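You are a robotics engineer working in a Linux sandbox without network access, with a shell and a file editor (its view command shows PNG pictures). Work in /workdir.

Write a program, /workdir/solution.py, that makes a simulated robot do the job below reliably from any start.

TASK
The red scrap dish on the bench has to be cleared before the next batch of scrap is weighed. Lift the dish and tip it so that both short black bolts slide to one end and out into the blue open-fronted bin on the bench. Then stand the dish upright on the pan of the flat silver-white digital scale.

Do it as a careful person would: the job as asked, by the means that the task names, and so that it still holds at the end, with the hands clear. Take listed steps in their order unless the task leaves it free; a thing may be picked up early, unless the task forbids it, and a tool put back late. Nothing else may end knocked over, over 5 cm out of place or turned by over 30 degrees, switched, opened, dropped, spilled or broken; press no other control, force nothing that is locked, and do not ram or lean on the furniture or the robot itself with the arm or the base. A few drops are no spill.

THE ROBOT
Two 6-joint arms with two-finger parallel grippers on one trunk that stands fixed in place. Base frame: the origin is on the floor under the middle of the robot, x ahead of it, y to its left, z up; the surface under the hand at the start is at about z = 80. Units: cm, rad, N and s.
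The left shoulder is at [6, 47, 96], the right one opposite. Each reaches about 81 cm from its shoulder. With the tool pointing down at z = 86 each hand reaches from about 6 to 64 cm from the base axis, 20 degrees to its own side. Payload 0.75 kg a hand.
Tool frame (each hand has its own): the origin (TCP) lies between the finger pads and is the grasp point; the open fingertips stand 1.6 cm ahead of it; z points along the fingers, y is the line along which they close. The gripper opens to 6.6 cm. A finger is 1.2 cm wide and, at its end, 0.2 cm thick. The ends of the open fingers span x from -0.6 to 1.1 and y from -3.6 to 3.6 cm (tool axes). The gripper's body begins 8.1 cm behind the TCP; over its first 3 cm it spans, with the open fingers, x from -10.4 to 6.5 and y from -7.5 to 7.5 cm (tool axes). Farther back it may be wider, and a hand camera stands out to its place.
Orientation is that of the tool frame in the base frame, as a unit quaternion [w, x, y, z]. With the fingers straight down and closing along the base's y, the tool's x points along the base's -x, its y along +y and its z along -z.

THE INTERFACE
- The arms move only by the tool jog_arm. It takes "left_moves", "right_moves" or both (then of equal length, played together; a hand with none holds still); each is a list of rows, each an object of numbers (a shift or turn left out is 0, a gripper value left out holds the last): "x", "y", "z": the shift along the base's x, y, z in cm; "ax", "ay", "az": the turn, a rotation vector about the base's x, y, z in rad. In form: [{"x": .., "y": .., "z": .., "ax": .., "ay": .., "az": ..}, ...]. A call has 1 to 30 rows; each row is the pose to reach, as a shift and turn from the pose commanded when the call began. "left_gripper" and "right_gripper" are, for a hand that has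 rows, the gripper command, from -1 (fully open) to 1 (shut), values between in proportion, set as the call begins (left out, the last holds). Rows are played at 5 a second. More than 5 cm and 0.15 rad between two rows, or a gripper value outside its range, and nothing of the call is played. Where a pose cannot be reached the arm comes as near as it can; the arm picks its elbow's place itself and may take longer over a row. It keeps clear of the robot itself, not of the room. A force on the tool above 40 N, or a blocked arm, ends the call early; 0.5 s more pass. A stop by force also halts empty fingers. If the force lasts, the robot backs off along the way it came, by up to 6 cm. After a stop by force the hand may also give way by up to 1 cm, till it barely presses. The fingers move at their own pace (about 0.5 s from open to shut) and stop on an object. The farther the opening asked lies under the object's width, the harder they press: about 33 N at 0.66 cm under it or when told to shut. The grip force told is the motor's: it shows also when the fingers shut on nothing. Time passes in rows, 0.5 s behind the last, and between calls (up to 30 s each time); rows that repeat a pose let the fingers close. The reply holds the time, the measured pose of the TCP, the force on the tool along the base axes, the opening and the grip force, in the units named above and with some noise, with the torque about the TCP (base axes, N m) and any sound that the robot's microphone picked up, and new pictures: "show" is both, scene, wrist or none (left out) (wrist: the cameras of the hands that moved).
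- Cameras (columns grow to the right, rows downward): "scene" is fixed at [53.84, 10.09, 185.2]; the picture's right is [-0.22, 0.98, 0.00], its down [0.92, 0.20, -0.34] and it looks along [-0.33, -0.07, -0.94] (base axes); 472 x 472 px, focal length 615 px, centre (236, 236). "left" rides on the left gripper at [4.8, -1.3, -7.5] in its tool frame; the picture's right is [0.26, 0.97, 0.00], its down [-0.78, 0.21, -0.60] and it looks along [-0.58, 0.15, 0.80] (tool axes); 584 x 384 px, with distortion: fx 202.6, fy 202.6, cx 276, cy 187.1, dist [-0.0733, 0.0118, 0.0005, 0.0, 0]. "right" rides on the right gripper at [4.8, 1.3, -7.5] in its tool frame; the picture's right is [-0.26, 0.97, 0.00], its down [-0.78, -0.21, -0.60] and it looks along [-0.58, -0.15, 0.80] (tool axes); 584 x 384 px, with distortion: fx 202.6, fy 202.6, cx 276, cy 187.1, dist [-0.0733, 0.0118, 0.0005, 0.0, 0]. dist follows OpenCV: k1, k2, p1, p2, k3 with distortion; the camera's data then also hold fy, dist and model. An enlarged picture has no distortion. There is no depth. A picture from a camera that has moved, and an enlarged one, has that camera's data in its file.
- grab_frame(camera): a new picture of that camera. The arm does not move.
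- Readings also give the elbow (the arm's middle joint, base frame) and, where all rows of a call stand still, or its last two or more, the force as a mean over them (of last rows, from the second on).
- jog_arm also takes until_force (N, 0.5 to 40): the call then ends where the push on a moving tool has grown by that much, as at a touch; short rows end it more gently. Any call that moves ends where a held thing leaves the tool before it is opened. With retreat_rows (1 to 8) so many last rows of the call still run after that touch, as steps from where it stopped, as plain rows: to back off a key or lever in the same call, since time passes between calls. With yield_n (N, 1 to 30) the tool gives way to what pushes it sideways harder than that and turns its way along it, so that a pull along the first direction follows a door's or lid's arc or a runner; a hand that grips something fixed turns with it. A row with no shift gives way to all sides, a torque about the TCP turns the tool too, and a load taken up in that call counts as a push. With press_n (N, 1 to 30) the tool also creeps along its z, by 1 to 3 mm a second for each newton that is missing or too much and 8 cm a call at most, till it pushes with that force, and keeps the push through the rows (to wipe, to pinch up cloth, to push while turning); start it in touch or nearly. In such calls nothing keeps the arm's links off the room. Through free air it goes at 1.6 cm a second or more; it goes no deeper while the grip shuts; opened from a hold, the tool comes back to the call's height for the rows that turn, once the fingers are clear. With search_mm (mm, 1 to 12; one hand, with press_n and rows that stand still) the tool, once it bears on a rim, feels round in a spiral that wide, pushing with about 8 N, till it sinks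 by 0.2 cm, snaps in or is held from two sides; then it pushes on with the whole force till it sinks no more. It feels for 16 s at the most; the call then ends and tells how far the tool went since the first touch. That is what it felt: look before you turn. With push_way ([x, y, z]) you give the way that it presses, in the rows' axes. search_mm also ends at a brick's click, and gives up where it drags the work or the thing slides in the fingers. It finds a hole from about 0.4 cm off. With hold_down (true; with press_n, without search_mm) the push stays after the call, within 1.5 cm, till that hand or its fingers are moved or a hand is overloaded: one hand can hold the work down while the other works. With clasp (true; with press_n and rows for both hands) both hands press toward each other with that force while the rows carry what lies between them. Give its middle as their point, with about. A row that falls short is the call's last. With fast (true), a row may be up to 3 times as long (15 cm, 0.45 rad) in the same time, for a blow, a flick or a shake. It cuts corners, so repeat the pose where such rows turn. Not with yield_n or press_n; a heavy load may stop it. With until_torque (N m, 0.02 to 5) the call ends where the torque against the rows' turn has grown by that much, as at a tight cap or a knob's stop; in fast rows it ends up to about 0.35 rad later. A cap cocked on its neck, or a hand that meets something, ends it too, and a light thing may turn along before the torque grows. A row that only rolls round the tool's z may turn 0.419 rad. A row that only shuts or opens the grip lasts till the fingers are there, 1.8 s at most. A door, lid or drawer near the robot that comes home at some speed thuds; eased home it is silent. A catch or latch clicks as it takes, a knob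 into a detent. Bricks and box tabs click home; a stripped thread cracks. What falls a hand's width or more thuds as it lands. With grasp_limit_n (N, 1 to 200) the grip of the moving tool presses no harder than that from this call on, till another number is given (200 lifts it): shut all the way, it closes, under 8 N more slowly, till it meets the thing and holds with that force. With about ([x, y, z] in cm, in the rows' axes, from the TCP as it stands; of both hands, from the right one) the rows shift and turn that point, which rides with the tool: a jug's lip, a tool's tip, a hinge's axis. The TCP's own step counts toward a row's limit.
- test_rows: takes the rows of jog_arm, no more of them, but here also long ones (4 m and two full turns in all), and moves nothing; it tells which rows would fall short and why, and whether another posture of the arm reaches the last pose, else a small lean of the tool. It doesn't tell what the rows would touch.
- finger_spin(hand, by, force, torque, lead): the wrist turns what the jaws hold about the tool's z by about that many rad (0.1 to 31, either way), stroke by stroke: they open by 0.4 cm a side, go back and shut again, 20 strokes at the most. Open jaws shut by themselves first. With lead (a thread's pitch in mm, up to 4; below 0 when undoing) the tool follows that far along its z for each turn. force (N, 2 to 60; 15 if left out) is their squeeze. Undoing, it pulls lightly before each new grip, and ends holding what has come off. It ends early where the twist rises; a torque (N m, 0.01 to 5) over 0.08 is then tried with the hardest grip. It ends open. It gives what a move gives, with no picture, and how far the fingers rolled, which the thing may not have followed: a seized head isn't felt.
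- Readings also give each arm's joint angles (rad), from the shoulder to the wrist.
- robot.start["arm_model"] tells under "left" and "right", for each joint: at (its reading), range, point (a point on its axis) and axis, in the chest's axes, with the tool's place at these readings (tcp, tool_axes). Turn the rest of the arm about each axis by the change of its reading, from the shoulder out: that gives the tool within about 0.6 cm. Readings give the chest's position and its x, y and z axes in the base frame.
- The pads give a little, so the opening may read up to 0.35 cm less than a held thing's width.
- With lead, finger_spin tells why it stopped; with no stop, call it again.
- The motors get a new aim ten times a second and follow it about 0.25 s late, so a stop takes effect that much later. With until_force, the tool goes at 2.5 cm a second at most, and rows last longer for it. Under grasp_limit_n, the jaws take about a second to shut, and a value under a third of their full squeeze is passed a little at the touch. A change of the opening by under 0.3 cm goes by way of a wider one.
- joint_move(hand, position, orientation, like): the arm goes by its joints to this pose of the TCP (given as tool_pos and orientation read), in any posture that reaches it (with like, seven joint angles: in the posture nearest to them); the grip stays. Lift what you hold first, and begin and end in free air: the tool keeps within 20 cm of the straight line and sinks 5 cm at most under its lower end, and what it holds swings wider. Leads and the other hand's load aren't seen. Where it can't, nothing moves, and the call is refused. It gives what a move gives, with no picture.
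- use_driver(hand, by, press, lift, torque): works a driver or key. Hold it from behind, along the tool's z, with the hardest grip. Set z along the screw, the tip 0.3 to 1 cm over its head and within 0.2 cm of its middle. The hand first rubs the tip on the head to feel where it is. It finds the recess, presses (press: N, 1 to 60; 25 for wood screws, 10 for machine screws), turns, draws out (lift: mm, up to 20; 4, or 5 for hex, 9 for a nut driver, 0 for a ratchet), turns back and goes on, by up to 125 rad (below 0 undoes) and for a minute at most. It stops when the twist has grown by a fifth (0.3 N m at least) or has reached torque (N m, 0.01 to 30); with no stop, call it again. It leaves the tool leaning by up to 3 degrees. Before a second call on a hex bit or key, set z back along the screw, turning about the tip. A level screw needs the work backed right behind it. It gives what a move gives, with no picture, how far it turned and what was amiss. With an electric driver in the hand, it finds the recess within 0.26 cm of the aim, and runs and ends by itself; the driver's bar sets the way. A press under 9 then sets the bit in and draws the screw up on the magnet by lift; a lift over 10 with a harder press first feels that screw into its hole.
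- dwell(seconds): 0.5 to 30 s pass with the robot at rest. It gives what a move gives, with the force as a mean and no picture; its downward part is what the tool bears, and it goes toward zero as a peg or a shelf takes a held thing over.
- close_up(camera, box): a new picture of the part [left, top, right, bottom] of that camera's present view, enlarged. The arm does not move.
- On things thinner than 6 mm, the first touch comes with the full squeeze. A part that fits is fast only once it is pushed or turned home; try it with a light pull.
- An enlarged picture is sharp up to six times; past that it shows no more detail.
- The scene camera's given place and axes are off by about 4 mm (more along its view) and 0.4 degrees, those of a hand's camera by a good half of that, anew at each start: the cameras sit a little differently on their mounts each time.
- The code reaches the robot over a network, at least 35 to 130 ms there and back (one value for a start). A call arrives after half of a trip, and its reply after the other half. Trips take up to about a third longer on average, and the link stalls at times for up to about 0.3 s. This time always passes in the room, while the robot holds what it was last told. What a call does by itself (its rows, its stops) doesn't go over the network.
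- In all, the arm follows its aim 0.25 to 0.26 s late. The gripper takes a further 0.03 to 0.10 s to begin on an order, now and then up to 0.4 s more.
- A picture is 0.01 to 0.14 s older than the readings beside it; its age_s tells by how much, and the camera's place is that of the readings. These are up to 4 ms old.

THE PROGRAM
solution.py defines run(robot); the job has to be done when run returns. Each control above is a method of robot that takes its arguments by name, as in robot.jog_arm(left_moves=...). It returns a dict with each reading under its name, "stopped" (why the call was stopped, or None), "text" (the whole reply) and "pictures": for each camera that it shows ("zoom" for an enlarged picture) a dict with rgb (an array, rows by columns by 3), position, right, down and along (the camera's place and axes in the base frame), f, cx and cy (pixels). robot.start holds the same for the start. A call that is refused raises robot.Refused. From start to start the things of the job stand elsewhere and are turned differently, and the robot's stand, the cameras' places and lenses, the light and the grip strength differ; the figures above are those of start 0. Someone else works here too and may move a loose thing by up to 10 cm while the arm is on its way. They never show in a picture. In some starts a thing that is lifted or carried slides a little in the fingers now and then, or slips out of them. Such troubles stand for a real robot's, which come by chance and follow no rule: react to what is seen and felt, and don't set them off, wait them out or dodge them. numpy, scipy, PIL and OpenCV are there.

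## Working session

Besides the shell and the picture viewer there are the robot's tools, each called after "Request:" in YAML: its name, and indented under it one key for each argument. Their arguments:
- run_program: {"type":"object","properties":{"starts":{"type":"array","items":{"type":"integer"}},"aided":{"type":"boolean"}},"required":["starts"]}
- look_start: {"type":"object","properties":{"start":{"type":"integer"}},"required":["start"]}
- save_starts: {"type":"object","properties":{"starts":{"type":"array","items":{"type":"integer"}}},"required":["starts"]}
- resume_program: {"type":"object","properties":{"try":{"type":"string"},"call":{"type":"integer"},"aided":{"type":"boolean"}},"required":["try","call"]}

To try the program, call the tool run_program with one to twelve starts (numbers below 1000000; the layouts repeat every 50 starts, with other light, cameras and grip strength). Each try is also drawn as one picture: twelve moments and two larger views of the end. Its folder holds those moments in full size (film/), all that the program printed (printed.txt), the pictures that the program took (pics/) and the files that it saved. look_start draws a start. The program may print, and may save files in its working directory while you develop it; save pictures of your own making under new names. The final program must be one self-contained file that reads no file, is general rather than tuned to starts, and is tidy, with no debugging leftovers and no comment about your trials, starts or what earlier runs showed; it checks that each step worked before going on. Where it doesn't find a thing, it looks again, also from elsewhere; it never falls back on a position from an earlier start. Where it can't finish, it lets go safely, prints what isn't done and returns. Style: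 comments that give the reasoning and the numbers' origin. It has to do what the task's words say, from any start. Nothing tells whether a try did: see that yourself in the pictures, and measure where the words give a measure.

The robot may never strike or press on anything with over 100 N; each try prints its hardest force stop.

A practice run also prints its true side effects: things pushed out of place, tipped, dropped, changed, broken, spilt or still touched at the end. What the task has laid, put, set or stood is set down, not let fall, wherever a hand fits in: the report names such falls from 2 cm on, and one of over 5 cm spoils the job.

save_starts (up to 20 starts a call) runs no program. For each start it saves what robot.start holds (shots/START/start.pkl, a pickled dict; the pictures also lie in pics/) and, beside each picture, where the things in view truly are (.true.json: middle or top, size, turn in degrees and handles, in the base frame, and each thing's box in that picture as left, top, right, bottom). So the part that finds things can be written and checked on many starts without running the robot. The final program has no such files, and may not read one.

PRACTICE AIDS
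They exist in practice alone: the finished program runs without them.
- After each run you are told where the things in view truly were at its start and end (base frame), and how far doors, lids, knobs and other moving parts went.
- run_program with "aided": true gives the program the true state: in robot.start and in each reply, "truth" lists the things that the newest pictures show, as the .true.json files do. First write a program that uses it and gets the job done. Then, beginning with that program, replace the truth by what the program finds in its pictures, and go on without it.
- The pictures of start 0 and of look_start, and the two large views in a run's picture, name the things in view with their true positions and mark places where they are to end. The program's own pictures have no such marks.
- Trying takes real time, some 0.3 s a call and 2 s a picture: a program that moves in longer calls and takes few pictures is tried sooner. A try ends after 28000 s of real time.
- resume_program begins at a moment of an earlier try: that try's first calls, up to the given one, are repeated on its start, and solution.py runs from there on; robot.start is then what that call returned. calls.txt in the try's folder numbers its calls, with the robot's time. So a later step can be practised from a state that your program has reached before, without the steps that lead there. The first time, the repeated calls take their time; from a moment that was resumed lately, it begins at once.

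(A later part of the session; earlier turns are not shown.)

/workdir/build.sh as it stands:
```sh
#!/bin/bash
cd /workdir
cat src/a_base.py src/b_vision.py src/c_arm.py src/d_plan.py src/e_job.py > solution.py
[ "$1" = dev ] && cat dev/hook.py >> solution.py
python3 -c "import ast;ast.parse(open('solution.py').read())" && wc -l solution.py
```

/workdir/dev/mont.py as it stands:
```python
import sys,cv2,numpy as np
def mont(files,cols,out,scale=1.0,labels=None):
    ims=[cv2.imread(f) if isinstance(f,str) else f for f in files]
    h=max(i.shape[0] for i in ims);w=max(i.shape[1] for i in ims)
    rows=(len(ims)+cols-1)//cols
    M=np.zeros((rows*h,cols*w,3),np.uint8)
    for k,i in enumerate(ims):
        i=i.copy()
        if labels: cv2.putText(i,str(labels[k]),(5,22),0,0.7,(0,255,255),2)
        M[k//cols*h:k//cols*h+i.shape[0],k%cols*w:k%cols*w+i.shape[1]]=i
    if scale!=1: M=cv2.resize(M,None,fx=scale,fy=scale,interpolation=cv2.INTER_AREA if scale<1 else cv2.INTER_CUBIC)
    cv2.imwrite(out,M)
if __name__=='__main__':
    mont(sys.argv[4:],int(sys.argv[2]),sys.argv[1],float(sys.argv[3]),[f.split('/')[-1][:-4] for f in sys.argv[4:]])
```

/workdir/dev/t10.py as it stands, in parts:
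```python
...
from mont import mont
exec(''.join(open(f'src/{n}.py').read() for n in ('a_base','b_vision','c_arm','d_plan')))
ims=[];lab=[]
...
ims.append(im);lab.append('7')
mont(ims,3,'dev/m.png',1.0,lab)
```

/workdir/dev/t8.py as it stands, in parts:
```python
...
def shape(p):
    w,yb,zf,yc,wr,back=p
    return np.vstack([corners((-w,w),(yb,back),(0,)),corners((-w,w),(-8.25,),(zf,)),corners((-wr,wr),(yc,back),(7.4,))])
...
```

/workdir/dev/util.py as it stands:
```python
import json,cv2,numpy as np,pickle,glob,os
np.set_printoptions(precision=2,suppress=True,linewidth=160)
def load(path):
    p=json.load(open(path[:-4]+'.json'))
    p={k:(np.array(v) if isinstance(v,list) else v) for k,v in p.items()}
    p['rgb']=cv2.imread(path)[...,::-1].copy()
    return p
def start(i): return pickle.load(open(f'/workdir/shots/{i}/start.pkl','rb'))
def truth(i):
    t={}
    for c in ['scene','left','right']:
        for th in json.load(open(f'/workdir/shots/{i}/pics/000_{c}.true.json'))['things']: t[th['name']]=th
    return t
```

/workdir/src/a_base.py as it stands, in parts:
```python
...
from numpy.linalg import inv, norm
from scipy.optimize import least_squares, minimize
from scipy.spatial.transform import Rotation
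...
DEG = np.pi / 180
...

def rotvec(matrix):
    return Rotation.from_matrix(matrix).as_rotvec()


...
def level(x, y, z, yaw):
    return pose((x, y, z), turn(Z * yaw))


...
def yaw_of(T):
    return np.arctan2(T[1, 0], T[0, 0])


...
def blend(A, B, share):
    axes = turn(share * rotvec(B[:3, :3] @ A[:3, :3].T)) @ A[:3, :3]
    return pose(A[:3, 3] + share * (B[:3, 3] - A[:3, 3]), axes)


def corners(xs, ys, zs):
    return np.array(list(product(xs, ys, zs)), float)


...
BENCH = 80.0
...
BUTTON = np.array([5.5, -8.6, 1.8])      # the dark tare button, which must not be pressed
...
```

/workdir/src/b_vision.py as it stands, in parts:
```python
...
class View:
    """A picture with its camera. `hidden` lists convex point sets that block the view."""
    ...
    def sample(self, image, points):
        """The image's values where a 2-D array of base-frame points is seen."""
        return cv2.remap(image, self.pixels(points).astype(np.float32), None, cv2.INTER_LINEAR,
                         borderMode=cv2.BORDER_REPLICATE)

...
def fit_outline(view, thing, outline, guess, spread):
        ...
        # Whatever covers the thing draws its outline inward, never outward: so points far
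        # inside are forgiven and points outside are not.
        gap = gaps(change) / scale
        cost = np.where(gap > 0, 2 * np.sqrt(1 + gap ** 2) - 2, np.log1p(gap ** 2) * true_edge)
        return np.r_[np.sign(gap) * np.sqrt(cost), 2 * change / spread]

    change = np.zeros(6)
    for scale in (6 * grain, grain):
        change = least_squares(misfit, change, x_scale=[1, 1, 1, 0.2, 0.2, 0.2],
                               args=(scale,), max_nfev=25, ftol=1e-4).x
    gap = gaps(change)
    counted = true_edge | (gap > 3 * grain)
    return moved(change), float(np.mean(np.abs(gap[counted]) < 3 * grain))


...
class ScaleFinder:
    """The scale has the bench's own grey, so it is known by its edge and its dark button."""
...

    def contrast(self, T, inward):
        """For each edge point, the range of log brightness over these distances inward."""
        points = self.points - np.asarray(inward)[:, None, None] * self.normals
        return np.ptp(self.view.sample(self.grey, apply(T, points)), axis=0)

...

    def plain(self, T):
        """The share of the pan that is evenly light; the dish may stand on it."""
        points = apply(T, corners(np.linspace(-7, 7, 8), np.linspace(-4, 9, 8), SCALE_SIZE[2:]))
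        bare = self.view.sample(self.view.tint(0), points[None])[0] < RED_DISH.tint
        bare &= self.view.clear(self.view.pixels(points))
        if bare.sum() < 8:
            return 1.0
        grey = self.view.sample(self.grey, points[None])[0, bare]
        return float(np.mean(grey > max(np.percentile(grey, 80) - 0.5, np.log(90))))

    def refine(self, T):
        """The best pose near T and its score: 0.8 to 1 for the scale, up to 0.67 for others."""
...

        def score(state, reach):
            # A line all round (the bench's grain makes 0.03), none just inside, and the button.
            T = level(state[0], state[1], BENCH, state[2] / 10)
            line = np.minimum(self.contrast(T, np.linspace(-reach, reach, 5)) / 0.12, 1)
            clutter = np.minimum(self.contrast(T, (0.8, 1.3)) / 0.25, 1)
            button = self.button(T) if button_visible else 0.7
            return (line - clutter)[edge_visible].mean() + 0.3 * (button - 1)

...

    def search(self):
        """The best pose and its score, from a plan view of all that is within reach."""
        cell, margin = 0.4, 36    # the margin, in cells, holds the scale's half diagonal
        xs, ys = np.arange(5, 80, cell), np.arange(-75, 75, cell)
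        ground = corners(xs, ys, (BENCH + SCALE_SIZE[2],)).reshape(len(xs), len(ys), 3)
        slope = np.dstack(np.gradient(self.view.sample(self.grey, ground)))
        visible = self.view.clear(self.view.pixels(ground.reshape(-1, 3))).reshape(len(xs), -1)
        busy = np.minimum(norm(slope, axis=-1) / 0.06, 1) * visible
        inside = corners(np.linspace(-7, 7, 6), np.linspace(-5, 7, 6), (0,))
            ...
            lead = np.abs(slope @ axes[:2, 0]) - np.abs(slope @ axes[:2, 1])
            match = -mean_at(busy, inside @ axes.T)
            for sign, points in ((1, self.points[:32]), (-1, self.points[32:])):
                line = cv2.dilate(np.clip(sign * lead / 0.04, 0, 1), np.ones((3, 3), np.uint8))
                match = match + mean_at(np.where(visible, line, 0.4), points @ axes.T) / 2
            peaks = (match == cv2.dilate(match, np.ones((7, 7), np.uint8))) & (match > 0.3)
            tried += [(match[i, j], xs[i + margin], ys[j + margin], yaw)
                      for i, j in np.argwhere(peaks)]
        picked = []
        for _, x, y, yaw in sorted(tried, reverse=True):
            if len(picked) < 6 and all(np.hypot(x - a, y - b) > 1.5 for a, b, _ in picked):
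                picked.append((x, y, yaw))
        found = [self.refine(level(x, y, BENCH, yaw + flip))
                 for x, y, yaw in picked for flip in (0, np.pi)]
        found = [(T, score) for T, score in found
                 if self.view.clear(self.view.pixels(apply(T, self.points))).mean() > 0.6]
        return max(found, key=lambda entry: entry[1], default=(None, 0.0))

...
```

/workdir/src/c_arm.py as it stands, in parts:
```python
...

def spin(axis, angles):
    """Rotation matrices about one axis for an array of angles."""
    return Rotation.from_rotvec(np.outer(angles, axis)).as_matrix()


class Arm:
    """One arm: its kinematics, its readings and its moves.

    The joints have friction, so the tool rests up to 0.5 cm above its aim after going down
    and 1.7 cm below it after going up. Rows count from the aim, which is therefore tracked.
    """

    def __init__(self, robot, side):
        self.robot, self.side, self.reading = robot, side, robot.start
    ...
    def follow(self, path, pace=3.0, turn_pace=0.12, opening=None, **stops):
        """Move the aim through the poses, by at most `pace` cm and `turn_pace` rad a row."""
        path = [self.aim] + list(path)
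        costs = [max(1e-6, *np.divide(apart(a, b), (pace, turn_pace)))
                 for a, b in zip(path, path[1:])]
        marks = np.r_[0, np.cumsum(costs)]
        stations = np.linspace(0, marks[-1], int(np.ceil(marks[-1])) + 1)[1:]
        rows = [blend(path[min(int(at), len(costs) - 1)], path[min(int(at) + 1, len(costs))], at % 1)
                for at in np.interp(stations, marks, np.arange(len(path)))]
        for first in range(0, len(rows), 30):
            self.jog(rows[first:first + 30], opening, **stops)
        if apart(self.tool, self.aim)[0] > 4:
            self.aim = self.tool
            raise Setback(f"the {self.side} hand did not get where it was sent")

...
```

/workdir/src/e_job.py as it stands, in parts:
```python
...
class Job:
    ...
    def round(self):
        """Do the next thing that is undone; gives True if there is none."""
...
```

Request:
run_program:
  starts: [0,1]
  aided: true

```text
start 0: the program ran to its end; ended at 46 s after 37 calls; force stops 0; side effects: none; picture: runs/008_start0/film.png
truly, at the start (base frame, cm): scrap dish middle [35.0, 5.0, 81.5], turned -90.0 degrees; reject bin middle [33.1, 24.4, 83.7], turned -103.0 degrees; short reject bolt middle [35.0, 6.5, 81.6], turned -90.0 degrees; short reject bolt middle [35.0, 3.5, 81.6], turned -90.0 degrees; digital scale pan top [37.8, -17.0, 81.8], turned -90.0 degrees; digital scale middle [36.0, -17.0, 80.9], turned -90.0 degrees; digital scale tare button middle [27.4, -22.5, 81.9], slid to -0.0 (shut 0.0, open 0.2); left nest clamp middle [60.5, -6.9, 88.2], turned to 0.0 degrees (shut 0.0, open 100.0); alignment pin middle [54.5, 0.0, 82.7], turned -70.0 degrees; alignment pin middle [54.5, 3.5, 82.7], turned -90.0 degrees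; flange bolt middle [54.5, 16.0, 82.6], turned -67.0 degrees; flange bolt middle [54.5, 11.5, 82.6], turned -44.0 degrees; flange bolt middle [54.5, 20.5, 82.6], turned -90.0 degrees; flange bolt middle [58.0, 16.0, 82.6], turned 2.0 degrees; flange bolt middle [58.0, 11.5, 82.6], turned 25.0 degrees; flange bolt middle [58.0, 20.5, 82.6], turned -21.0 degrees
truly, at the end (base frame, cm): scrap dish middle [35.0, 5.0, 81.5], turned -90.0 degrees; reject bin middle [33.1, 24.4, 83.7], turned -103.0 degrees; short reject bolt middle [35.0, 6.5, 81.6], turned -90.0 degrees; short reject bolt middle [35.0, 3.5, 81.6], turned -90.0 degrees; digital scale pan top [37.8, -17.0, 81.8], turned -90.0 degrees; flange bolt middle [54.5, 11.5, 82.6], turned -44.0 degrees; alignment pin middle [54.5, 3.5, 82.7], turned -90.0 degrees; digital scale middle [36.0, -17.0, 80.9], turned -90.0 degrees; alignment pin middle [54.5, 0.0, 82.7], turned -70.0 degrees; flange bolt middle [54.5, 16.0, 82.6], turned -67.0 degrees; flange bolt middle [54.5, 20.5, 82.6], turned -90.0 degrees; flange bolt middle [58.0, 11.5, 82.6], turned 25.0 degrees; flange bolt middle [58.0, 16.0, 82.6], turned 2.0 degrees; bolt tray middle [58.0, 16.0, 81.8], turned -90.0 degrees; digital scale tare button middle [27.4, -22.5, 81.9], slid to -0.0 (shut 0.0, open 0.2); flange bolt middle [58.0, 20.5, 82.6], turned -21.0 degrees
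truly, parts that move: digital scale tare button slides from 0 (shut) to 2 (open) mm: -0 at the start, -0 to -0 on the way, -0 at the end; left nest clamp turns from 0 (shut) to 100 (open) degrees: 0 at the start, 0 to 0 on the way, 0 at the end
Setback: the scale was not found.
Setback: the scale was not found.
Setback: the scale was not found.
Setback: the hand could not be lined up with the dish.
Setback: a move was refused: row 6 steps farther than a row can; nothing moved.
Setback: a move was refused: row 6 steps farther than a row can; nothing moved.
Setback: a move was refused: row 6 steps farther than a row can; nothing moved.
Setback: a move was refused: row 6 steps farther than a row can; nothing moved.
Setback: a move was refused: row 6 steps farther than a row can; nothing moved.
Setback: a move was refused: row 6 steps farther than a row can; nothing moved.
Setback: a move was refused: row 6 steps farther than a row can; nothing moved.
Setback: a move was refused: row 6 steps farther than a row can; nothing moved.
Not done.

start 1: the program ran to its end; ended at 24 s after 31 calls; force stops 0; side effects: none; picture: runs/008_start1/film.png
truly, at the start (base frame, cm): scrap dish middle [35.0, 0.0, 81.5], turned -90.0 degrees; reject bin middle [31.8, 31.8, 83.7], turned 87.0 degrees; short reject bolt middle [35.0, 1.5, 81.6], turned -90.0 degrees; short reject bolt middle [35.0, -1.5, 81.6], turned -90.0 degrees; digital scale pan top [37.8, -22.0, 81.8], turned -90.0 degrees; digital scale middle [36.0, -22.0, 80.9], turned -90.0 degrees; digital scale tare button middle [27.4, -27.5, 81.9], slid to -0.0 (shut 0.0, open 0.2); direction switch middle [61.4, 39.0, 107.5], slid to 0.0 (shut 0.0, open 1.2); flange bolt middle [54.5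, 15.5, 82.6], turned -90.0 degrees; battery pack middle [62.0, 42.0, 111.9], turned -90.0 degrees; flange bolt middle [54.5, 11.0, 82.6], turned -67.0 degrees; flange bolt middle [54.5, 6.5, 82.6], turned -44.0 degrees; flange bolt middle [58.0, 15.5, 82.6], turned -21.0 degrees; alignment pin middle [54.5, -5.0, 82.7], turned -70.0 degrees; left nest clamp middle [60.5, -11.9, 88.2], turned to 0.0 degrees (shut 0.0, open 100.0); test bolt middle [60.0, 27.5, 85.6], turned to 0.0 degrees (shut 0.0, open 790.0)
truly, at the end (base frame, cm): scrap dish middle [35.0, 0.0, 81.5], turned -90.0 degrees; reject bin middle [31.8, 31.8, 83.7], turned 87.0 degrees; short reject bolt middle [35.0, 1.5, 81.6], turned -90.0 degrees; short reject bolt middle [35.0, -1.5, 81.6], turned -90.0 degrees; digital scale pan top [37.8, -22.0, 81.8], turned -90.0 degrees; flange bolt middle [54.5, 6.5, 82.6], turned -44.0 degrees; alignment pin middle [54.5, -1.5, 82.7], turned -90.0 degrees; alignment pin middle [54.5, -5.0, 82.7], turned -70.0 degrees; flange bolt middle [54.5, 11.0, 82.6], turned -67.0 degrees; digital scale middle [36.0, -22.0, 80.9], turned -90.0 degrees; flange bolt middle [54.5, 15.5, 82.6], turned -90.0 degrees; flange bolt middle [58.0, 6.5, 82.6], turned 25.0 degrees; flange bolt middle [58.0, 11.0, 82.6], turned 2.0 degrees; bolt tray middle [58.0, 11.0, 81.8], turned -90.0 degrees; flange bolt middle [58.0, 15.5, 82.6], turned -21.0 degrees; digital scale tare button middle [27.4, -27.5, 81.9], slid to -0.0 (shut 0.0, open 0.2)
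truly, parts that move: digital scale tare button slides from 0 (shut) to 2 (open) mm: -0 at the start, -0 to -0 on the way, -0 at the end; direction switch slides from 0 (shut) to 12 (open) mm: 0 at the start, 0 to 0 on the way, 0 at the end; left nest clamp turns from 0 (shut) to 100 (open) degrees: 0 at the start, 0 to 0 on the way, 0 at the end; test bolt turns from 0 (shut) to 790 (open) degrees: 0 at the start, 0 to 0 on the way, 0 at the end
Setback: the hand could not be lined up with the dish.
Setback: a move was refused: row 6 steps farther than a row can; nothing moved.
Setback: a move was refused: row 6 steps farther than a row can; nothing moved.
Setback: a move was refused: row 6 steps farther than a row can; nothing moved.
Setback: a move was refused: row 6 steps farther than a row can; nothing moved.
Setback: a move was refused: row 6 steps farther than a row can; nothing moved.
Setback: a move was refused: row 6 steps farther than a row can; nothing moved.
Setback: a move was refused: row 6 steps farther than a row can; nothing moved.
Setback: a move was refused: row 6 steps farther than a row can; nothing moved.
Setback: a move was refused: row 6 steps farther than a row can; nothing moved.
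Setback: a move was refused: row 6 steps farther than a row can; nothing moved.
Setback: a move was refused: row 6 steps farther than a row can; nothing moved.
Not done.
```

```bash
cd /workdir && ls runs/008_start0 runs/008_start0/pics; cut -c1-200 runs/008_start0/log.txt | head -80; cut -c1-200 runs/008_start1/log.txt | head -45
```

```text
runs/008_start0:
calls.txt
film
film.png
log.txt
pics
printed.txt
solution.py

runs/008_start0/pics:
000_left.json
000_left.png
000_right.json
000_right.png
000_scene.json
000_scene.png
003_scene.json
003_scene.png
007_scene.json
007_scene.png
011_scene.json
011_scene.png
015_scene.json
015_scene.png
016_zoom.json
016_zoom.png
017_zoom.json
017_zoom.png
020_left.json
020_left.png
022_left.json
022_left.png
024_left.json
024_left.png
026_left.json
026_left.png
029_left.json
029_left.png
031_left.json
031_left.png
033_left.json
033_left.png
> round
    1 l 5 t 1.6 [18.31, 22.45, 112.5] F [7.5, -11.5, 9.0] w 6.6 0.0  
    2 r 8 t 3.9 [17.76, -22.52, 113.22] F [5.4, 12.6, 8.9] w 6.59 0.1  
    3 grab_frame scene dish[35.0, 5.0, 81.5]y-90t0 bin[33.1, 24.4, 83.7]y-103t0 scale[36.0, -17.0, 80.9]y-90t0 b[[35.0, 6.5, 81.6], [35.0, 3.5, 81.6]]
  = find_standing dish [34.4, 5.5, 80.0]y90t0 1.00 0.2s
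  = find_standing bin [32.5, 24.9, 79.8]y-104t0 1.00 0.4s
  = search [33.7, -33.5, 80.0]y90t0 0.58 4.7s
!!! the scale was not found
> round
    4 l 1 t 10.2 [18.17, 22.52, 112.45] F [4.6, -8.0, 4.4] w 6.6 0.0  
    5 r 1 t 11.0 [17.69, -22.59, 113.15] F [4.1, 9.0, 5.9] w 6.59 0.1  
    6 grab_frame scene dish[35.0, 5.0, 81.5]y-90t0 bin[33.1, 24.4, 83.7]y-103t0 scale[36.0, -17.0, 80.9]y-90t0 b[[35.0, 6.5, 81.6], [35.0, 3.5, 81.6]]
  = find_standing dish [34.4, 5.5, 80.0]y90t0 1.00 0.2s
  = find_standing bin [32.5, 24.9, 79.8]y-104t0 1.00 0.4s
  = search [33.7, -33.5, 80.0]y90t0 0.58 4.0s
!!! the scale was not found
> round
    7 l 1 t 16.5 [18.12, 22.56, 112.46] F [4.3, -6.9, 2.1] w 6.6 0.0  
    8 r 1 t 17.3 [17.68, -22.63, 113.15] F [2.6, 7.8, 3.5] w 6.59 0.2  
    9 grab_frame scene dish[35.0, 5.0, 81.5]y-90t0 bin[33.1, 24.4, 83.7]y-103t0 scale[36.0, -17.0, 80.9]y-90t0 b[[35.0, 6.5, 81.6], [35.0, 3.5, 81.6]]
  = find_standing dish [34.4, 5.5, 80.0]y90t0 1.00 0.2s
  = find_standing bin [32.5, 24.9, 79.8]y-104t0 1.00 0.4s
  = search [33.7, -33.5, 80.0]y90t0 0.58 3.8s
!!! the scale was not found
> round
    10 l 1 t 22.6 [18.1, 22.58, 112.49] F [2.7, -4.4, 2.0] w 6.6 0.1  
    11 r 1 t 23.4 [17.66, -22.67, 113.18] F [2.4, 6.1, 2.2] w 6.59 0.1  
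    12 grab_frame scene dish[35.0, 5.0, 81.5]y-90t0 bin[33.1, 24.4, 83.7]y-103t0 scale[36.0, -17.0, 80.9]y-90t0 b[[35.0, 6.5, 81.6], [35.0, 3.5, 81.6]]
  = find_standing dish [34.4, 5.5, 80.0]y90t0 1.00 0.1s
  = find_standing bin [32.5, 24.9, 79.8]y-104t0 1.00 0.4s
  = search [35.1, -16.4, 80.0]y-90t0 0.95 3.8s
    13 close_up scene dish[35.0, 5.0, 81.5]y-90t0 bin[33.1, 24.4, 83.7]y-103t0 scale[36.0, -17.0, 80.9]y-90t0 b[[35.0, 6.5, 81.6], [35.0, 3.5, 81.6]]
  = bolts_in_dish [[34.3, 3.9, 81.6], [34.3, 6.9, 81.6]] 0.2s
    14 close_up scene dish[35.0, 5.0, 81.5]y-90t0 bin[33.1, 24.4, 83.7]y-103t0 scale[36.0, -17.0, 80.9]y-90t0 b[[35.0, 6.5, 81.6], [35.0, 3.5, 81.6]]
  = bolts_in_bin [[37.4, 19.0, 81.0], [40.1, 28.0, 81.0]] 0.2s
  = grasp_for_pouring [0.0, 3.8, 2.6] lean 30 roll 0 twist 0 3.2s
> take left
    15 l 14 t 35.2 [30.4, 6.04, 90.67] F [-12.0, 26.4, -3.4] w 2.39 0.0  
    16 grab_frame left dish[35.0, 5.0, 81.5]y-90t0 bin[33.1, 24.4, 83.7]y-103t0 scale[36.0, -17.0, 80.9]y-90t0 b[[35.0, 6.5, 81.6], [35.0, 3.5, 81.6]]
  = track dish [34.7, 3.7, 79.9]y87t3 0.98 0.1s
    17 l 3 t 36.6 [30.37, 5.71, 90.01] F [-9.9, 19.3, -3.8] w 2.39 0.1  
    18 grab_frame left dish[35.0, 5.0, 81.5]y-90t0 bin[33.1, 24.4, 83.7]y-103t0 scale[36.0, -17.0, 80.9]y-90t0 b[[35.0, 6.5, 81.6], [35.0, 3.5, 81.6]]
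  = track dish [34.7, 3.8, 79.9]y87t2 1.00 0.1s
    19 l 4 t 38.2 [30.18, 6.14, 88.86] F [-3.1, 5.3, -7.3] w 2.39 0.1  
    20 grab_frame left dish[35.0, 5.0, 81.5]y-90t0 bin[33.1, 24.4, 83.7]y-103t0 scale[36.0, -17.0, 80.9]y-90t0 b[[35.0, 6.5, 81.6], [35.0, 3.5, 81.6]]
  = track dish [34.7, 3.8, 79.9]y87t4 1.00 0.1s
    21 l 3 t 39.9 [30.13, 6.1, 88.91] F [-2.5, 2.7, -7.0] w 2.39 0.0  
    22 grab_frame left dish[35.0, 5.0, 81.5]y-90t0 bin[33.1, 24.4, 83.7]y-103t0 scale[36.0, -17.0, 80.9]y-90t0 b[[35.0, 6.5, 81.6], [35.0, 3.5, 81.6]]
  = track dish [34.7, 3.7, 79.9]y87t5 1.00 0.1s
    23 l 3 t 41.3 [30.22, 5.97, 89.08] F [-3.8, 8.5, -7.1] w 2.39 0.1  
    24 grab_frame left dish[35.0, 5.0, 81.5]y-90t0 bin[33.1, 24.4, 83.7]y-103t0 scale[36.0, -17.0, 80.9]y-90t0 b[[35.0, 6.5, 81.6], [35.0, 3.5, 81.6]]
  = track dish [34.7, 3.8, 79.9]y87t4 1.00 0.1s
    25 l 3 t 42.7 [30.18, 5.76, 89.53] F [-7.3, 14.4, -4.3] w 2.39 0.1  
    26 grab_frame left dish[35.0, 5.0, 81.5]y-90t0 bin[33.1, 24.4, 83.7]y-103t0 scale[36.0, -17.0, 80.9]y-90t0 b[[35.0, 6.5, 81.6], [35.0, 3.5, 81.6]]
  = track dish [34.7, 3.7, 79.9]y87t4 1.00 0.1s
    27 l 3 t 44.1 [30.18, 5.88, 89.31] F [-5.8, 11.3, -6.9] w 2.39 0.0  
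    28 grab_frame left dish[35.0, 5.0, 81.5]y-90t0 bin[33.1, 24.4, 83.7]y-103t0 scale[36.0, -17.0, 80.9]y-90t0 b[[35.0, 6.5, 81.6], [35.0, 3.5, 81.6]]
  = track dish [34.7, 3.7, 79.9]y87t4 1.00 0.1s
    29 l 3 t 45.5 [30.17, 5.91, 89.34] F [-6.7, 12.9, -4.3] w 2.39 0.0  
!!! the hand could not be lined up with the dish
> round
!!! a move was refused: row 6 steps farther than a row can; nothing moved
> round
!!! a move was refused: row 6 steps farther than a row can; nothing moved
> round
!!! a move was refused: row 6 steps farther than a row can; nothing moved
> round
!!! a move was refused: row 6 steps farther than a row can; nothing moved
> round
!!! a move was refused: row 6 steps farther than a row can; nothing moved
> round
!!! a move was refused: row 6 steps farther than a row can; nothing moved
> round
!!! a move was refused: row 6 steps farther than a row can; nothing moved
> round
!!! a move was refused: row 6 steps farther than a row can; nothing moved
END dish[35.0, 5.0, 81.5]y-90t0 bin[33.1, 24.4, 83.7]y-103t0 scale[36.0, -17.0, 80.9]y-90t0 b[[35.0, 6.5, 81.6], [35.0, 3.5, 81.6]]
> round
    1 l 5 t 1.6 [18.94, 22.67, 112.43] F [7.2, -10.3, 8.6] w 6.59 0.1  
    2 r 7 t 3.6 [18.0, -22.35, 112.86] F [5.8, 10.2, 9.4] w 6.6 0.0  
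    3 grab_frame scene dish[35.0, 0.0, 81.5]y-90t0 bin[31.8, 31.8, 83.7]y87t0 scale[36.0, -22.0, 80.9]y-90t0 b[[35.0, 1.5, 81.6], [35.0, -1.5, 81.6]]
  = find_standing dish [35.4, 0.1, 80.0]y90t0 1.00 0.2s
  = find_standing bin [32.1, 32.2, 80.1]y87t0 1.00 0.7s
  = search [36.3, -22.2, 80.0]y-90t0 0.96 2.5s
    4 close_up scene dish[35.0, 0.0, 81.5]y-90t0 bin[31.8, 31.8, 83.7]y87t0 scale[36.0, -22.0, 80.9]y-90t0 b[[35.0, 1.5, 81.6], [35.0, -1.5, 81.6]]
  = bolts_in_dish [[35.4, -1.9, 81.6], [35.4, 1.3, 81.6]] 0.2s
    5 close_up scene dish[35.0, 0.0, 81.5]y-90t0 bin[31.8, 31.8, 83.7]y87t0 scale[36.0, -22.0, 80.9]y-90t0 b[[35.0, 1.5, 81.6], [35.0, -1.5, 81.6]]
  = bolts_in_bin [[36.3, 27.0, 81.3]] 0.3s
  = grasp_for_pouring [1.5, 3.8, 2.6] lean -30 roll -0 twist 0 3.5s
> take left
    6 l 14 t 14.6 [31.18, 1.87, 91.0] F [-1.0, 0.5, 5.1] w 2.44 0.2  
    7 grab_frame left dish[35.0, 0.0, 81.5]y-90t0 bin[31.8, 31.8, 83.7]y87t0 scale[36.0, -22.0, 80.9]y-90t0 b[[35.0, 1.5, 81.6], [35.0, -1.5, 81.6]]
  = track dish [35.0, -0.3, 80.0]y88t3 1.00 0.0s
    8 l 3 t 15.9 [30.98, 2.01, 89.19] F [-3.4, 3.1, -6.0] w 2.44 0.0  
    9 grab_frame left dish[35.0, 0.0, 81.5]y-90t0 bin[31.8, 31.8, 83.7]y87t0 scale[36.0, -22.0, 80.9]y-90t0 b[[35.0, 1.5, 81.6], [35.0, -1.5, 81.6]]
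  = track dish [34.9, -0.2, 80.0]y87t2 0.95 0.1s
    10 l 3 t 17.2 [31.06, 1.99, 89.28] F [-3.6, 3.6, -5.5] w 2.44 0.0  
    11 grab_frame left dish[35.0, 0.0, 81.5]y-90t0 bin[31.8, 31.8, 83.7]y87t0 scale[36.0, -22.0, 80.9]y-90t0 b[[35.0, 1.5, 81.6], [35.0, -1.5, 81.6]]
  = track dish [34.9, -0.2, 80.0]y87t2 0.95 0.1s
    12 l 3 t 18.5 [30.92, 2.2, 88.93] F [-1.9, 1.7, -7.0] w 2.44 0.1  
    13 grab_frame left dish[35.0, 0.0, 81.5]y-90t0 bin[31.8, 31.8, 83.7]y87t0 scale[36.0, -22.0, 80.9]y-90t0 b[[35.0, 1.5, 81.6], [35.0, -1.5, 81.6]]
  = track dish [34.9, -0.2, 80.0]y87t2 0.94 0.1s
    14 l 3 t 19.8 [30.92, 2.14, 89.08] F [-2.7, 3.9, -6.5] w 2.44 0.1  
    15 grab_frame left dish[35.0, 0.0, 81.5]y-90t0 bin[31.8, 31.8, 83.7]y87t0 scale[36.0, -22.0, 80.9]y-90t0 b[[35.0, 1.5, 81.6], [35.0, -1.5, 81.6]]
  = track dish [34.9, -0.2, 80.1]y87t2 0.94 0.1s
    16 l 3 t 21.1 [31.02, 2.12, 89.11] F [-3.6, 3.4, -5.1] w 2.44 0.1  
    17 grab_frame left dish[35.0, 0.0, 81.5]y-90t0 bin[31.8, 31.8, 83.7]y87t0 scale[36.0, -22.0, 80.9]y-90t0 b[[35.0, 1.5, 81.6], [35.0, -1.5, 81.6]]
  = track dish [34.9, -0.2, 80.0]y88t2 0.95 0.0s
    18 l 3 t 22.3 [31.13, 2.13, 89.25] F [-2.7, 3.5, -5.6] w 2.44 0.1  
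    19 grab_frame left dish[35.0, 0.0, 81.5]y-90t0 bin[31.8, 31.8, 83.7]y87t0 scale[36.0, -22.0, 80.9]y-90t0 b[[35.0, 1.5, 81.6], [35.0, -1.5, 81.6]]
  = track dish [34.9, -0.2, 80.1]y87t2 0.94 0.0s
    20 l 3 t 23.6 [31.19, 2.11, 89.25] F [-3.6, 4.3, -5.8] w 2.44 0.0  
!!! the hand could not be lined up with the dish
> round
!!! a move was refused: row 6 steps farther than a row can; nothing moved
> round
!!! a move was refused: row 6 steps farther than a row can; nothing moved
> round
!!! a move was refused: row 6 steps farther than a row can; nothing moved
> round
!!! a move was refused: row 6 steps farther than a row can; nothing moved
> round
```

```bash
cd /workdir && python3 - <<'EOF'
p='src/c_arm.py';s=open(p).read()
old=s[s.index("        rows = [blend(path[min(int(at)"):s.index("        for first in range(0, len(rows), 30):")]
new='''        at = np.interp(stations, marks, np.arange(len(path)))
        legs = np.minimum(at.astype(int), len(costs) - 1)
        rows = [blend(path[leg], path[leg + 1], share) for leg, share in zip(legs, at - legs)]
'''
s=s.replace(old,new);open(p,'w').write(s)
EOF
cat > dev/t11.py <<'EOF'
import sys,time;sys.path.insert(0,'dev')
from util import *
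from mont import mont
src=''.join(open(f'src/{n}.py').read() for n in ('a_base','b_vision','c_arm','d_plan'))
src=src.replace("        picked = []\n","        picked = [];self.tried=sorted(tried,reverse=True);self.busy=busy\n")
exec(src)
p=load('runs/008_start0/pics/003_scene.png');v=View(p);sf=ScaleFinder(v);S,sc=sf.search()
print(S[:3,3],sc);print(np.array(sf.tried[:30]));print([(i,np.round(t,2)) for i,t in enumerate(sf.tried) if np.hypot(t[1]-35.3,t[2]+16.5)<1.5][:5])
print(sf.refine(level(35.3,-16.5,80,-90*DEG))[1])
mont([p['rgb'][...,::-1].copy(),cv2.cvtColor((sf.busy*255).astype('uint8'),cv2.COLOR_GRAY2BGR)],2,'dev/m.png',1.5)
EOF
python3 dev/t11.py
```

```text
[ 33.74 -33.47  80.  ] 0.58049154
[[  0.83  36.2  -17.     1.57]
 [  0.83  35.8  -16.6    1.62]
 [  0.82  35.8  -16.6    1.52]
 [  0.8   35.8  -16.6    1.68]
 [  0.79  35.4  -16.6    1.47]
 [  0.72  38.6  -17.     1.57]
 [  0.71  38.6  -16.6    1.62]
 [  0.69  35.8  -16.6    1.73]
 [  0.69  35.   -16.2    1.41]
 [  0.68  39.   -16.2    1.68]
 [  0.68  38.6  -17.     1.52]
 [  0.67  38.6  -16.6    1.47]
 [  0.62  39.   -16.2    1.73]
 [  0.59  35.   -16.2    1.36]
 [  0.58  35.4  -16.2    1.78]
 [  0.58  39.   -17.     1.41]
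 [  0.58  34.2  -33.4    1.57]
 [  0.58  62.2   17.4    1.73]
 [  0.57  62.6   17.     1.52]
 [  0.57  62.2   17.4    1.57]
 [  0.57  62.6   16.6    1.47]
 [  0.57  63.8   16.2    1.57]
 [  0.57  63.4   16.6    1.62]
 [  0.57  63.    18.2    1.62]
 [  0.57  63.    17.8    1.62]
 [  0.57  63.    17.4    1.62]
 [  0.57  63.    17.     1.68]
 [  0.57  63.    17.     1.62]
 [  0.57  63.    16.6    1.62]
 [  0.57  62.6   18.6    1.68]]
[(0, array([  0.83,  36.2 , -17.  ,   1.57])), (1, array([  0.83,  35.8 , -16.6 ,   1.62])), (2, array([  0.82,  35.8 , -16.6 ,   1.52])), (3, array([  0.8 ,  35.8 , -16.6 ,   1.68])), (4, array([  0.79,  35.4 , -16.6 ,   1.47]))]
0.9611983
```

View /workdir/dev/m.png

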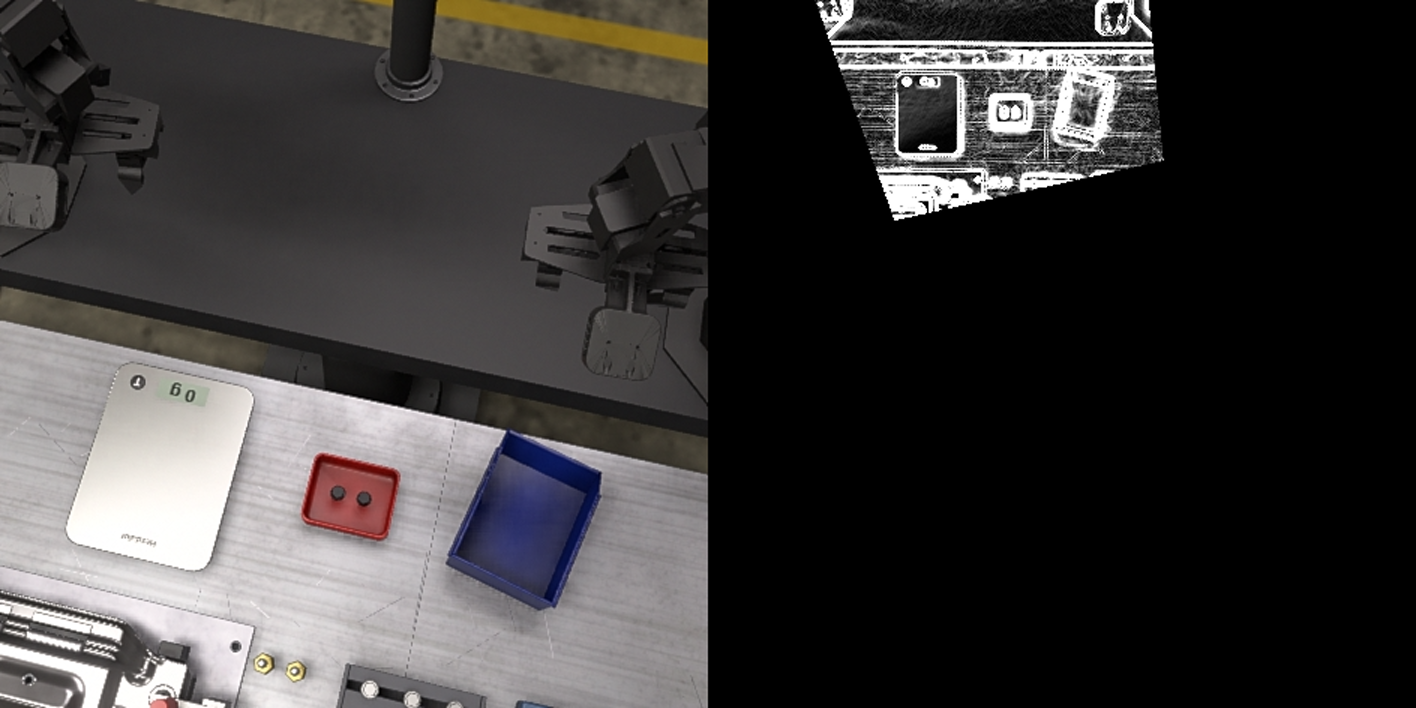

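```bash
cd /workdir && python3 - <<'EOF'
p='src/b_vision.py';s=open(p).read()
old=s[s.index("    def contrast(self, T, inward):"):s.index("    def plain(self, T):")]
new='''    def greys(self, states, points):
        """Log brightness at points of the scale, for rows of its x, y and yaw."""
        placed = points.reshape(-1, 3) @ spin(Z, states[:, 2]).transpose(0, 2, 1)
        placed += np.c_[states[:, :2], np.full(len(states), BENCH)][:, None]
        return self.view.sample(self.grey, placed).reshape(len(states), *points.shape[:-1])

    def contrast(self, states, inward):
        """For each edge point, the range of log brightness over these distances inward."""
        points = self.points - np.asarray(inward)[:, None, None] * self.normals
        return np.ptp(self.greys(states, points), axis=1)

    def button(self, states):
        """How much darker the button's place is than its surround (0 to 1)."""
        angle = np.linspace(0, 2 * np.pi, 12, endpoint=False)
        circle = np.c_[np.cos(angle), np.sin(angle), 0 * angle]
        spot, surround = np.median(
            self.greys(states, BUTTON + np.array([0.65 * circle, 1.6 * circle])), axis=2).T
        return np.clip((surround - spot) / 0.4, 0, 1)

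'''
s=s.replace(old,new)
old=s[s.index("        def score(state, reach):"):s.index("    def search(self):")]
new='''        state, steps = np.array([T[0, 3], T[1, 3], yaw_of(T)]), np.arange(-4, 5)
        for step, reach in ((0.4, 0.5), (0.1, 0.35)):
            states = state + step * corners(steps, steps, steps[1:-1] / 14)    # 14 cm to a corner
            # A line all round (the bench's grain makes 0.03), none just inside, and the button.
            line = np.minimum(self.contrast(states, np.linspace(-reach, reach, 5)) / 0.12, 1)
            clutter = np.minimum(self.contrast(states, (0.8, 1.3)) / 0.25, 1)
            button = self.button(states) if button_visible else 0.7
            scores = (line - clutter)[:, edge_visible].mean(1) + 0.3 * (button - 1)
            state = states[np.argsort(scores)[-5:]].mean(0)
        T = level(state[0], state[1], BENCH, state[2])
        return T, scores.max() * self.plain(T)

'''
s=s.replace(old,new);open(p,'w').write(s)
p='src/c_arm.py';s=open(p).read()
old=s[s.index("def spin(axis, angles):"):s.index("class Arm:")]
s=s.replace(old,'');open(p,'w').write(s)
p='src/a_base.py';s=open(p).read()
s=s.replace("def rotvec(matrix):",old+"def rotvec(matrix):").replace("least_squares, minimize","least_squares");open(p,'w').write(s)
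EOF
python3 dev/t6.py | cut -c1-100; python3 dev/t11.py | head -1; ./build.sh dev
```

```text
start1/ [ 0.4  0.1 -0.2] 1.0 [ 0.3  0.4 -0. ] 1.0 [ 0.2 -0.2  0.6] 0.95 0.7 2.0 [[-1.9, -0.1], [1.2,
start13 [ 0.   0.6 -0.1] 1.0 [ 0.3  0.6 -0.2] 0.99 [-0.2  0.4  0.6] 0.95 0.3 2.3 [[-1.8, 0.1], [1.2,
start18 [ 0.  -0.4  0.6] 1.0 [ 0.  -0.5  0.3] 0.79 [-0.2 -0.5  0.4] 0.96 0.3 2.4 [[-1.6, 0.2], [1.4,
start19 [-0.   0.6 -0.3] 1.0 [ 0.2  0.7 -0.3] 1.0 [-0.5  0.2 -1. ] 0.92 0.3 1.4 [[1.5, 0.3], [-1.5, 
start4/ [ 0.4  0.3 -0.1] 1.0 [0.5 0.5 0.2] 1.0 [ 0.2 -0.2 -0.4] 0.87 0.4 3.1 [[-1.8, 0.2], [1.3, 0.1
start6/ [ 0.1 -0.7 -0.4] 1.0 [ 0.  -0.7 -0.6] 1.0 [-0.4 -0.7  0.1] 0.85 1.5 6.0 [[1.6, 0.3], [-1.5, 
start7/ [ 0.6  0.7 -0.3] 1.0 [ 0.7  0.8 -0.6] 1.0 [ 0.3  0.5 -0.8] 0.81 0.4 3.7 [[1.6, 0.3], [-1.5, 
start9/ [-0.5  1.   0.1] 1.0 [-0.7  1.1 -0.5] 0.99 [-1.1  1.1 -0. ] 0.95 0.6 4.0 [[1.5, 0.2], [-1.5,
0 [-0.6  0.5 -0.2] 1.00 | [-0.6  0.5 -1.1] 0.85 | [-0.7  0.4 -1. ] 0.84
1 [ 0.3  0.2 -0. ] 1.00 | [ 0.3  0.4 -0.1] 1.00 | [ 3.9 -0.3  0.2] 0.71
2 [-0.1  0.1 -0.1] 1.00 | [ 0.   0.2 -0.3] 1.00 | [-0.4  0.   0.8] 0.93
3 [ 0.5 -0.7 -0.1] 1.00 | [ 0.5 -0.7  0.4] 1.00 | [ 0.2 -0.9 -0.5] 0.98
4 [ 0.4  0.3 -0.2] 1.00 | [0.5 0.5 0.1] 1.00 | [ 0.1 -0.2 -0.5] 0.82
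5 [ 0.4  0.8 -0.2] 1.00 | [ 0.4  0.9 -0.9] 1.00 | [ 0.1  0.5 -0.1] 0.81
6 [ 0.1 -0.7 -0.4] 1.00 | [-0.1 -0.6 -0.6] 1.00 | [-0.4 -0.6 -0.2] 0.86
7 [ 0.6  0.7 -0.3] 1.00 | [ 0.7  0.8 -0.5] 1.00 | [ 0.4  0.5 -0.7] 0.81
8 [0.2 0.5 0.4] 1.00 | [0.1 0.3 0.7] 1.00 | [0.2 0.4 1.4] 0.93
9 [-0.6  1.   0.4] 1.00 | [-0.7  1.1 -0.6] 0.97 | [-1.   1.   0.5] 0.95
10 [ 0.3 -0.2  0. ] 1.00 | [ 0.3 -0.1  0.3] 0.97 | [-0.3 -0.5  0.3] 0.97
11 [ 0.  -0.2  0.3] 1.00 | [-0.1 -0.2  0.7] 1.00 | [-0.1 -0.2  1.2] 0.88
12 [-0.4  0.5 -0. ] 1.00 | [-0.4  0.5 -0.1] 1.00 | [-0.4  0.2 -0.2] 0.99
13 [ 0.   0.6 -0. ] 1.00 | [ 0.3  0.6 -0. ] 0.99 | [-0.2  0.3  1. ] 0.84
14 [ 0.4 -0.1 -0.2] 1.00 | [ 0.5 -0.2 -0.2] 0.77 | [-0.3  0.  -0.2] 0.97
15 [-0.1 -0.  -0.1] 1.00 | [-0.   0.3  1.5] 0.85 | [-0.3 -0.2 -0.7] 0.93
16 [ 0.1  0.7 -0.1] 1.00 | [ 0.2  0.6 -0.1] 1.00 | [-0.1  0.7  0.6] 0.94
17 [ 0.7  0.4 -0.1] 1.00 | [ 0.9  0.6 -0.5] 1.00 | [0.2 0.3 0.3] 0.97
18 [ 0.  -0.4  0.5] 1.00 | [ 0.  -0.5  0.3] 0.79 | [-0.3 -0.6  0.1] 0.97
19 [-0.   0.6 -0.3] 1.00 | [ 0.2  0.7 -0.4] 1.00 | [-0.5  0.2 -0.9] 0.92
[32.53 24.77 80.01] 0.751219512195122 [array([27.3 , 21.22, 81.21]), array([33.18, 25.26, 81.21]), a
[ 35.02 -16.52  80.  ] 0.9589151
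1158 solution.py
```

Request:
run_program:
  starts: [0,1]
  aided: true

```text
start 0: the program ran to its end; ended at 146 s after 101 calls; force stops 0; side effects: none; picture: runs/009_start0/film.png
truly, at the start (base frame, cm): scrap dish middle [35.0, 5.0, 81.5], turned -90.0 degrees; reject bin middle [33.1, 24.4, 83.7], turned -103.0 degrees; short reject bolt middle [35.0, 6.5, 81.6], turned -90.0 degrees; short reject bolt middle [35.0, 3.5, 81.6], turned -90.0 degrees; digital scale pan top [37.8, -17.0, 81.8], turned -90.0 degrees; digital scale middle [36.0, -17.0, 80.9], turned -90.0 degrees; digital scale tare button middle [27.4, -22.5, 81.9], slid to -0.0 (shut 0.0, open 0.2); left nest clamp middle [60.5, -6.9, 88.2], turned to 0.0 degrees (shut 0.0, open 100.0); alignment pin middle [54.5, 0.0, 82.7], turned -70.0 degrees; alignment pin middle [54.5, 3.5, 82.7], turned -90.0 degrees; flange bolt middle [54.5, 16.0, 82.6], turned -67.0 degrees; flange bolt middle [54.5, 11.5, 82.6], turned -44.0 degrees; flange bolt middle [54.5, 20.5, 82.6], turned -90.0 degrees; flange bolt middle [58.0, 16.0, 82.6], turned 2.0 degrees; flange bolt middle [58.0, 11.5, 82.6], turned 25.0 degrees; flange bolt middle [58.0, 20.5, 82.6], turned -21.0 degrees
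truly, at the end (base frame, cm): scrap dish middle [36.0, -15.9, 83.3], turned -82.0 degrees; reject bin middle [33.1, 24.4, 83.7], turned -103.0 degrees; short reject bolt middle [35.4, 20.2, 81.2], turned -142.0 degrees; short reject bolt middle [36.0, 23.0, 81.7], turned -87.0 degrees; digital scale pan top [37.8, -17.0, 81.8], turned -90.0 degrees; digital scale tare button middle [27.4, -22.5, 81.9], slid to -0.0 (shut 0.0, open 0.2); digital scale middle [36.0, -17.0, 80.9], turned -90.0 degrees
truly, parts that move: digital scale tare button slides from 0 (shut) to 2 (open) mm: -0 at the start, -0 to -0 on the way, -0 at the end; left nest clamp turns from 0 (shut) to 100 (open) degrees: 0 at the start, 0 to 0 on the way, 0 at the end; right bench drawer slides from 0 (shut) to 330 (open) mm: 0 at the start, 0 to 0 on the way, 0 at the end; test bolt turns from 0 (shut) to 790 (open) degrees: 0 at the start, 0 to 0 on the way, 0 at the end
Setback: the left arm stopped: stopped in row 2 (left hand): the force on the tool changed by as much as was asked; the commanded pose now lies on the row's line, as far along as the tool got.
Done: the bolts are in the bin and the dish stands on the scale.

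start 1: the program ran to its end; ended at 137 s after 94 calls; force stops 0; side effects: none; picture: runs/009_start1/film.png
truly, at the start (base frame, cm): scrap dish middle [35.0, 0.0, 81.5], turned -90.0 degrees; reject bin middle [31.8, 31.8, 83.7], turned 87.0 degrees; short reject bolt middle [35.0, 1.5, 81.6], turned -90.0 degrees; short reject bolt middle [35.0, -1.5, 81.6], turned -90.0 degrees; digital scale pan top [37.8, -22.0, 81.8], turned -90.0 degrees; digital scale middle [36.0, -22.0, 80.9], turned -90.0 degrees; digital scale tare button middle [27.4, -27.5, 81.9], slid to -0.0 (shut 0.0, open 0.2); direction switch middle [61.4, 39.0, 107.5], slid to 0.0 (shut 0.0, open 1.2); flange bolt middle [54.5, 15.5, 82.6], turned -90.0 degrees; battery pack middle [62.0, 42.0, 111.9], turned -90.0 degrees; flange bolt middle [54.5, 11.0, 82.6], turned -67.0 degrees; flange bolt middle [54.5, 6.5, 82.6], turned -44.0 degrees; flange bolt middle [58.0, 15.5, 82.6], turned -21.0 degrees; alignment pin middle [54.5, -5.0, 82.7], turned -70.0 degrees; left nest clamp middle [60.5, -11.9, 88.2], turned to 0.0 degrees (shut 0.0, open 100.0); test bolt middle [60.0, 27.5, 85.6], turned to 0.0 degrees (shut 0.0, open 790.0)
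truly, at the end (base frame, cm): scrap dish middle [38.2, -22.2, 83.3], turned -88.0 degrees; reject bin middle [31.8, 31.8, 83.7], turned 87.0 degrees; short reject bolt middle [25.2, 27.7, 81.2], turned -92.0 degrees; short reject bolt middle [29.9, 36.2, 81.2], turned 19.0 degrees; digital scale pan top [37.8, -22.0, 81.8], turned -90.0 degrees; digital scale tare button middle [27.4, -27.5, 81.9], slid to -0.0 (shut 0.0, open 0.2); digital scale middle [36.0, -22.0, 80.9], turned -90.0 degrees
truly, parts that move: digital scale tare button slides from 0 (shut) to 2 (open) mm: -0 at the start, -0 to -0 on the way, -0 at the end; direction switch slides from 0 (shut) to 12 (open) mm: 0 at the start, 0 to 0 on the way, 0 at the end; left nest clamp turns from 0 (shut) to 100 (open) degrees: 0 at the start, 0 to 0 on the way, 0 at the end; test bolt turns from 0 (shut) to 790 (open) degrees: 0 at the start, 0 to 0 on the way, 0 at the end; right bench drawer slides from 0 (shut) to 330 (open) mm: 0 at the start, 0 to 0 on the way, 0 at the end
Setback: the dish has been moved.
Setback: the scale was not found.
Done: the bolts are in the bin and the dish stands on the scale.
```

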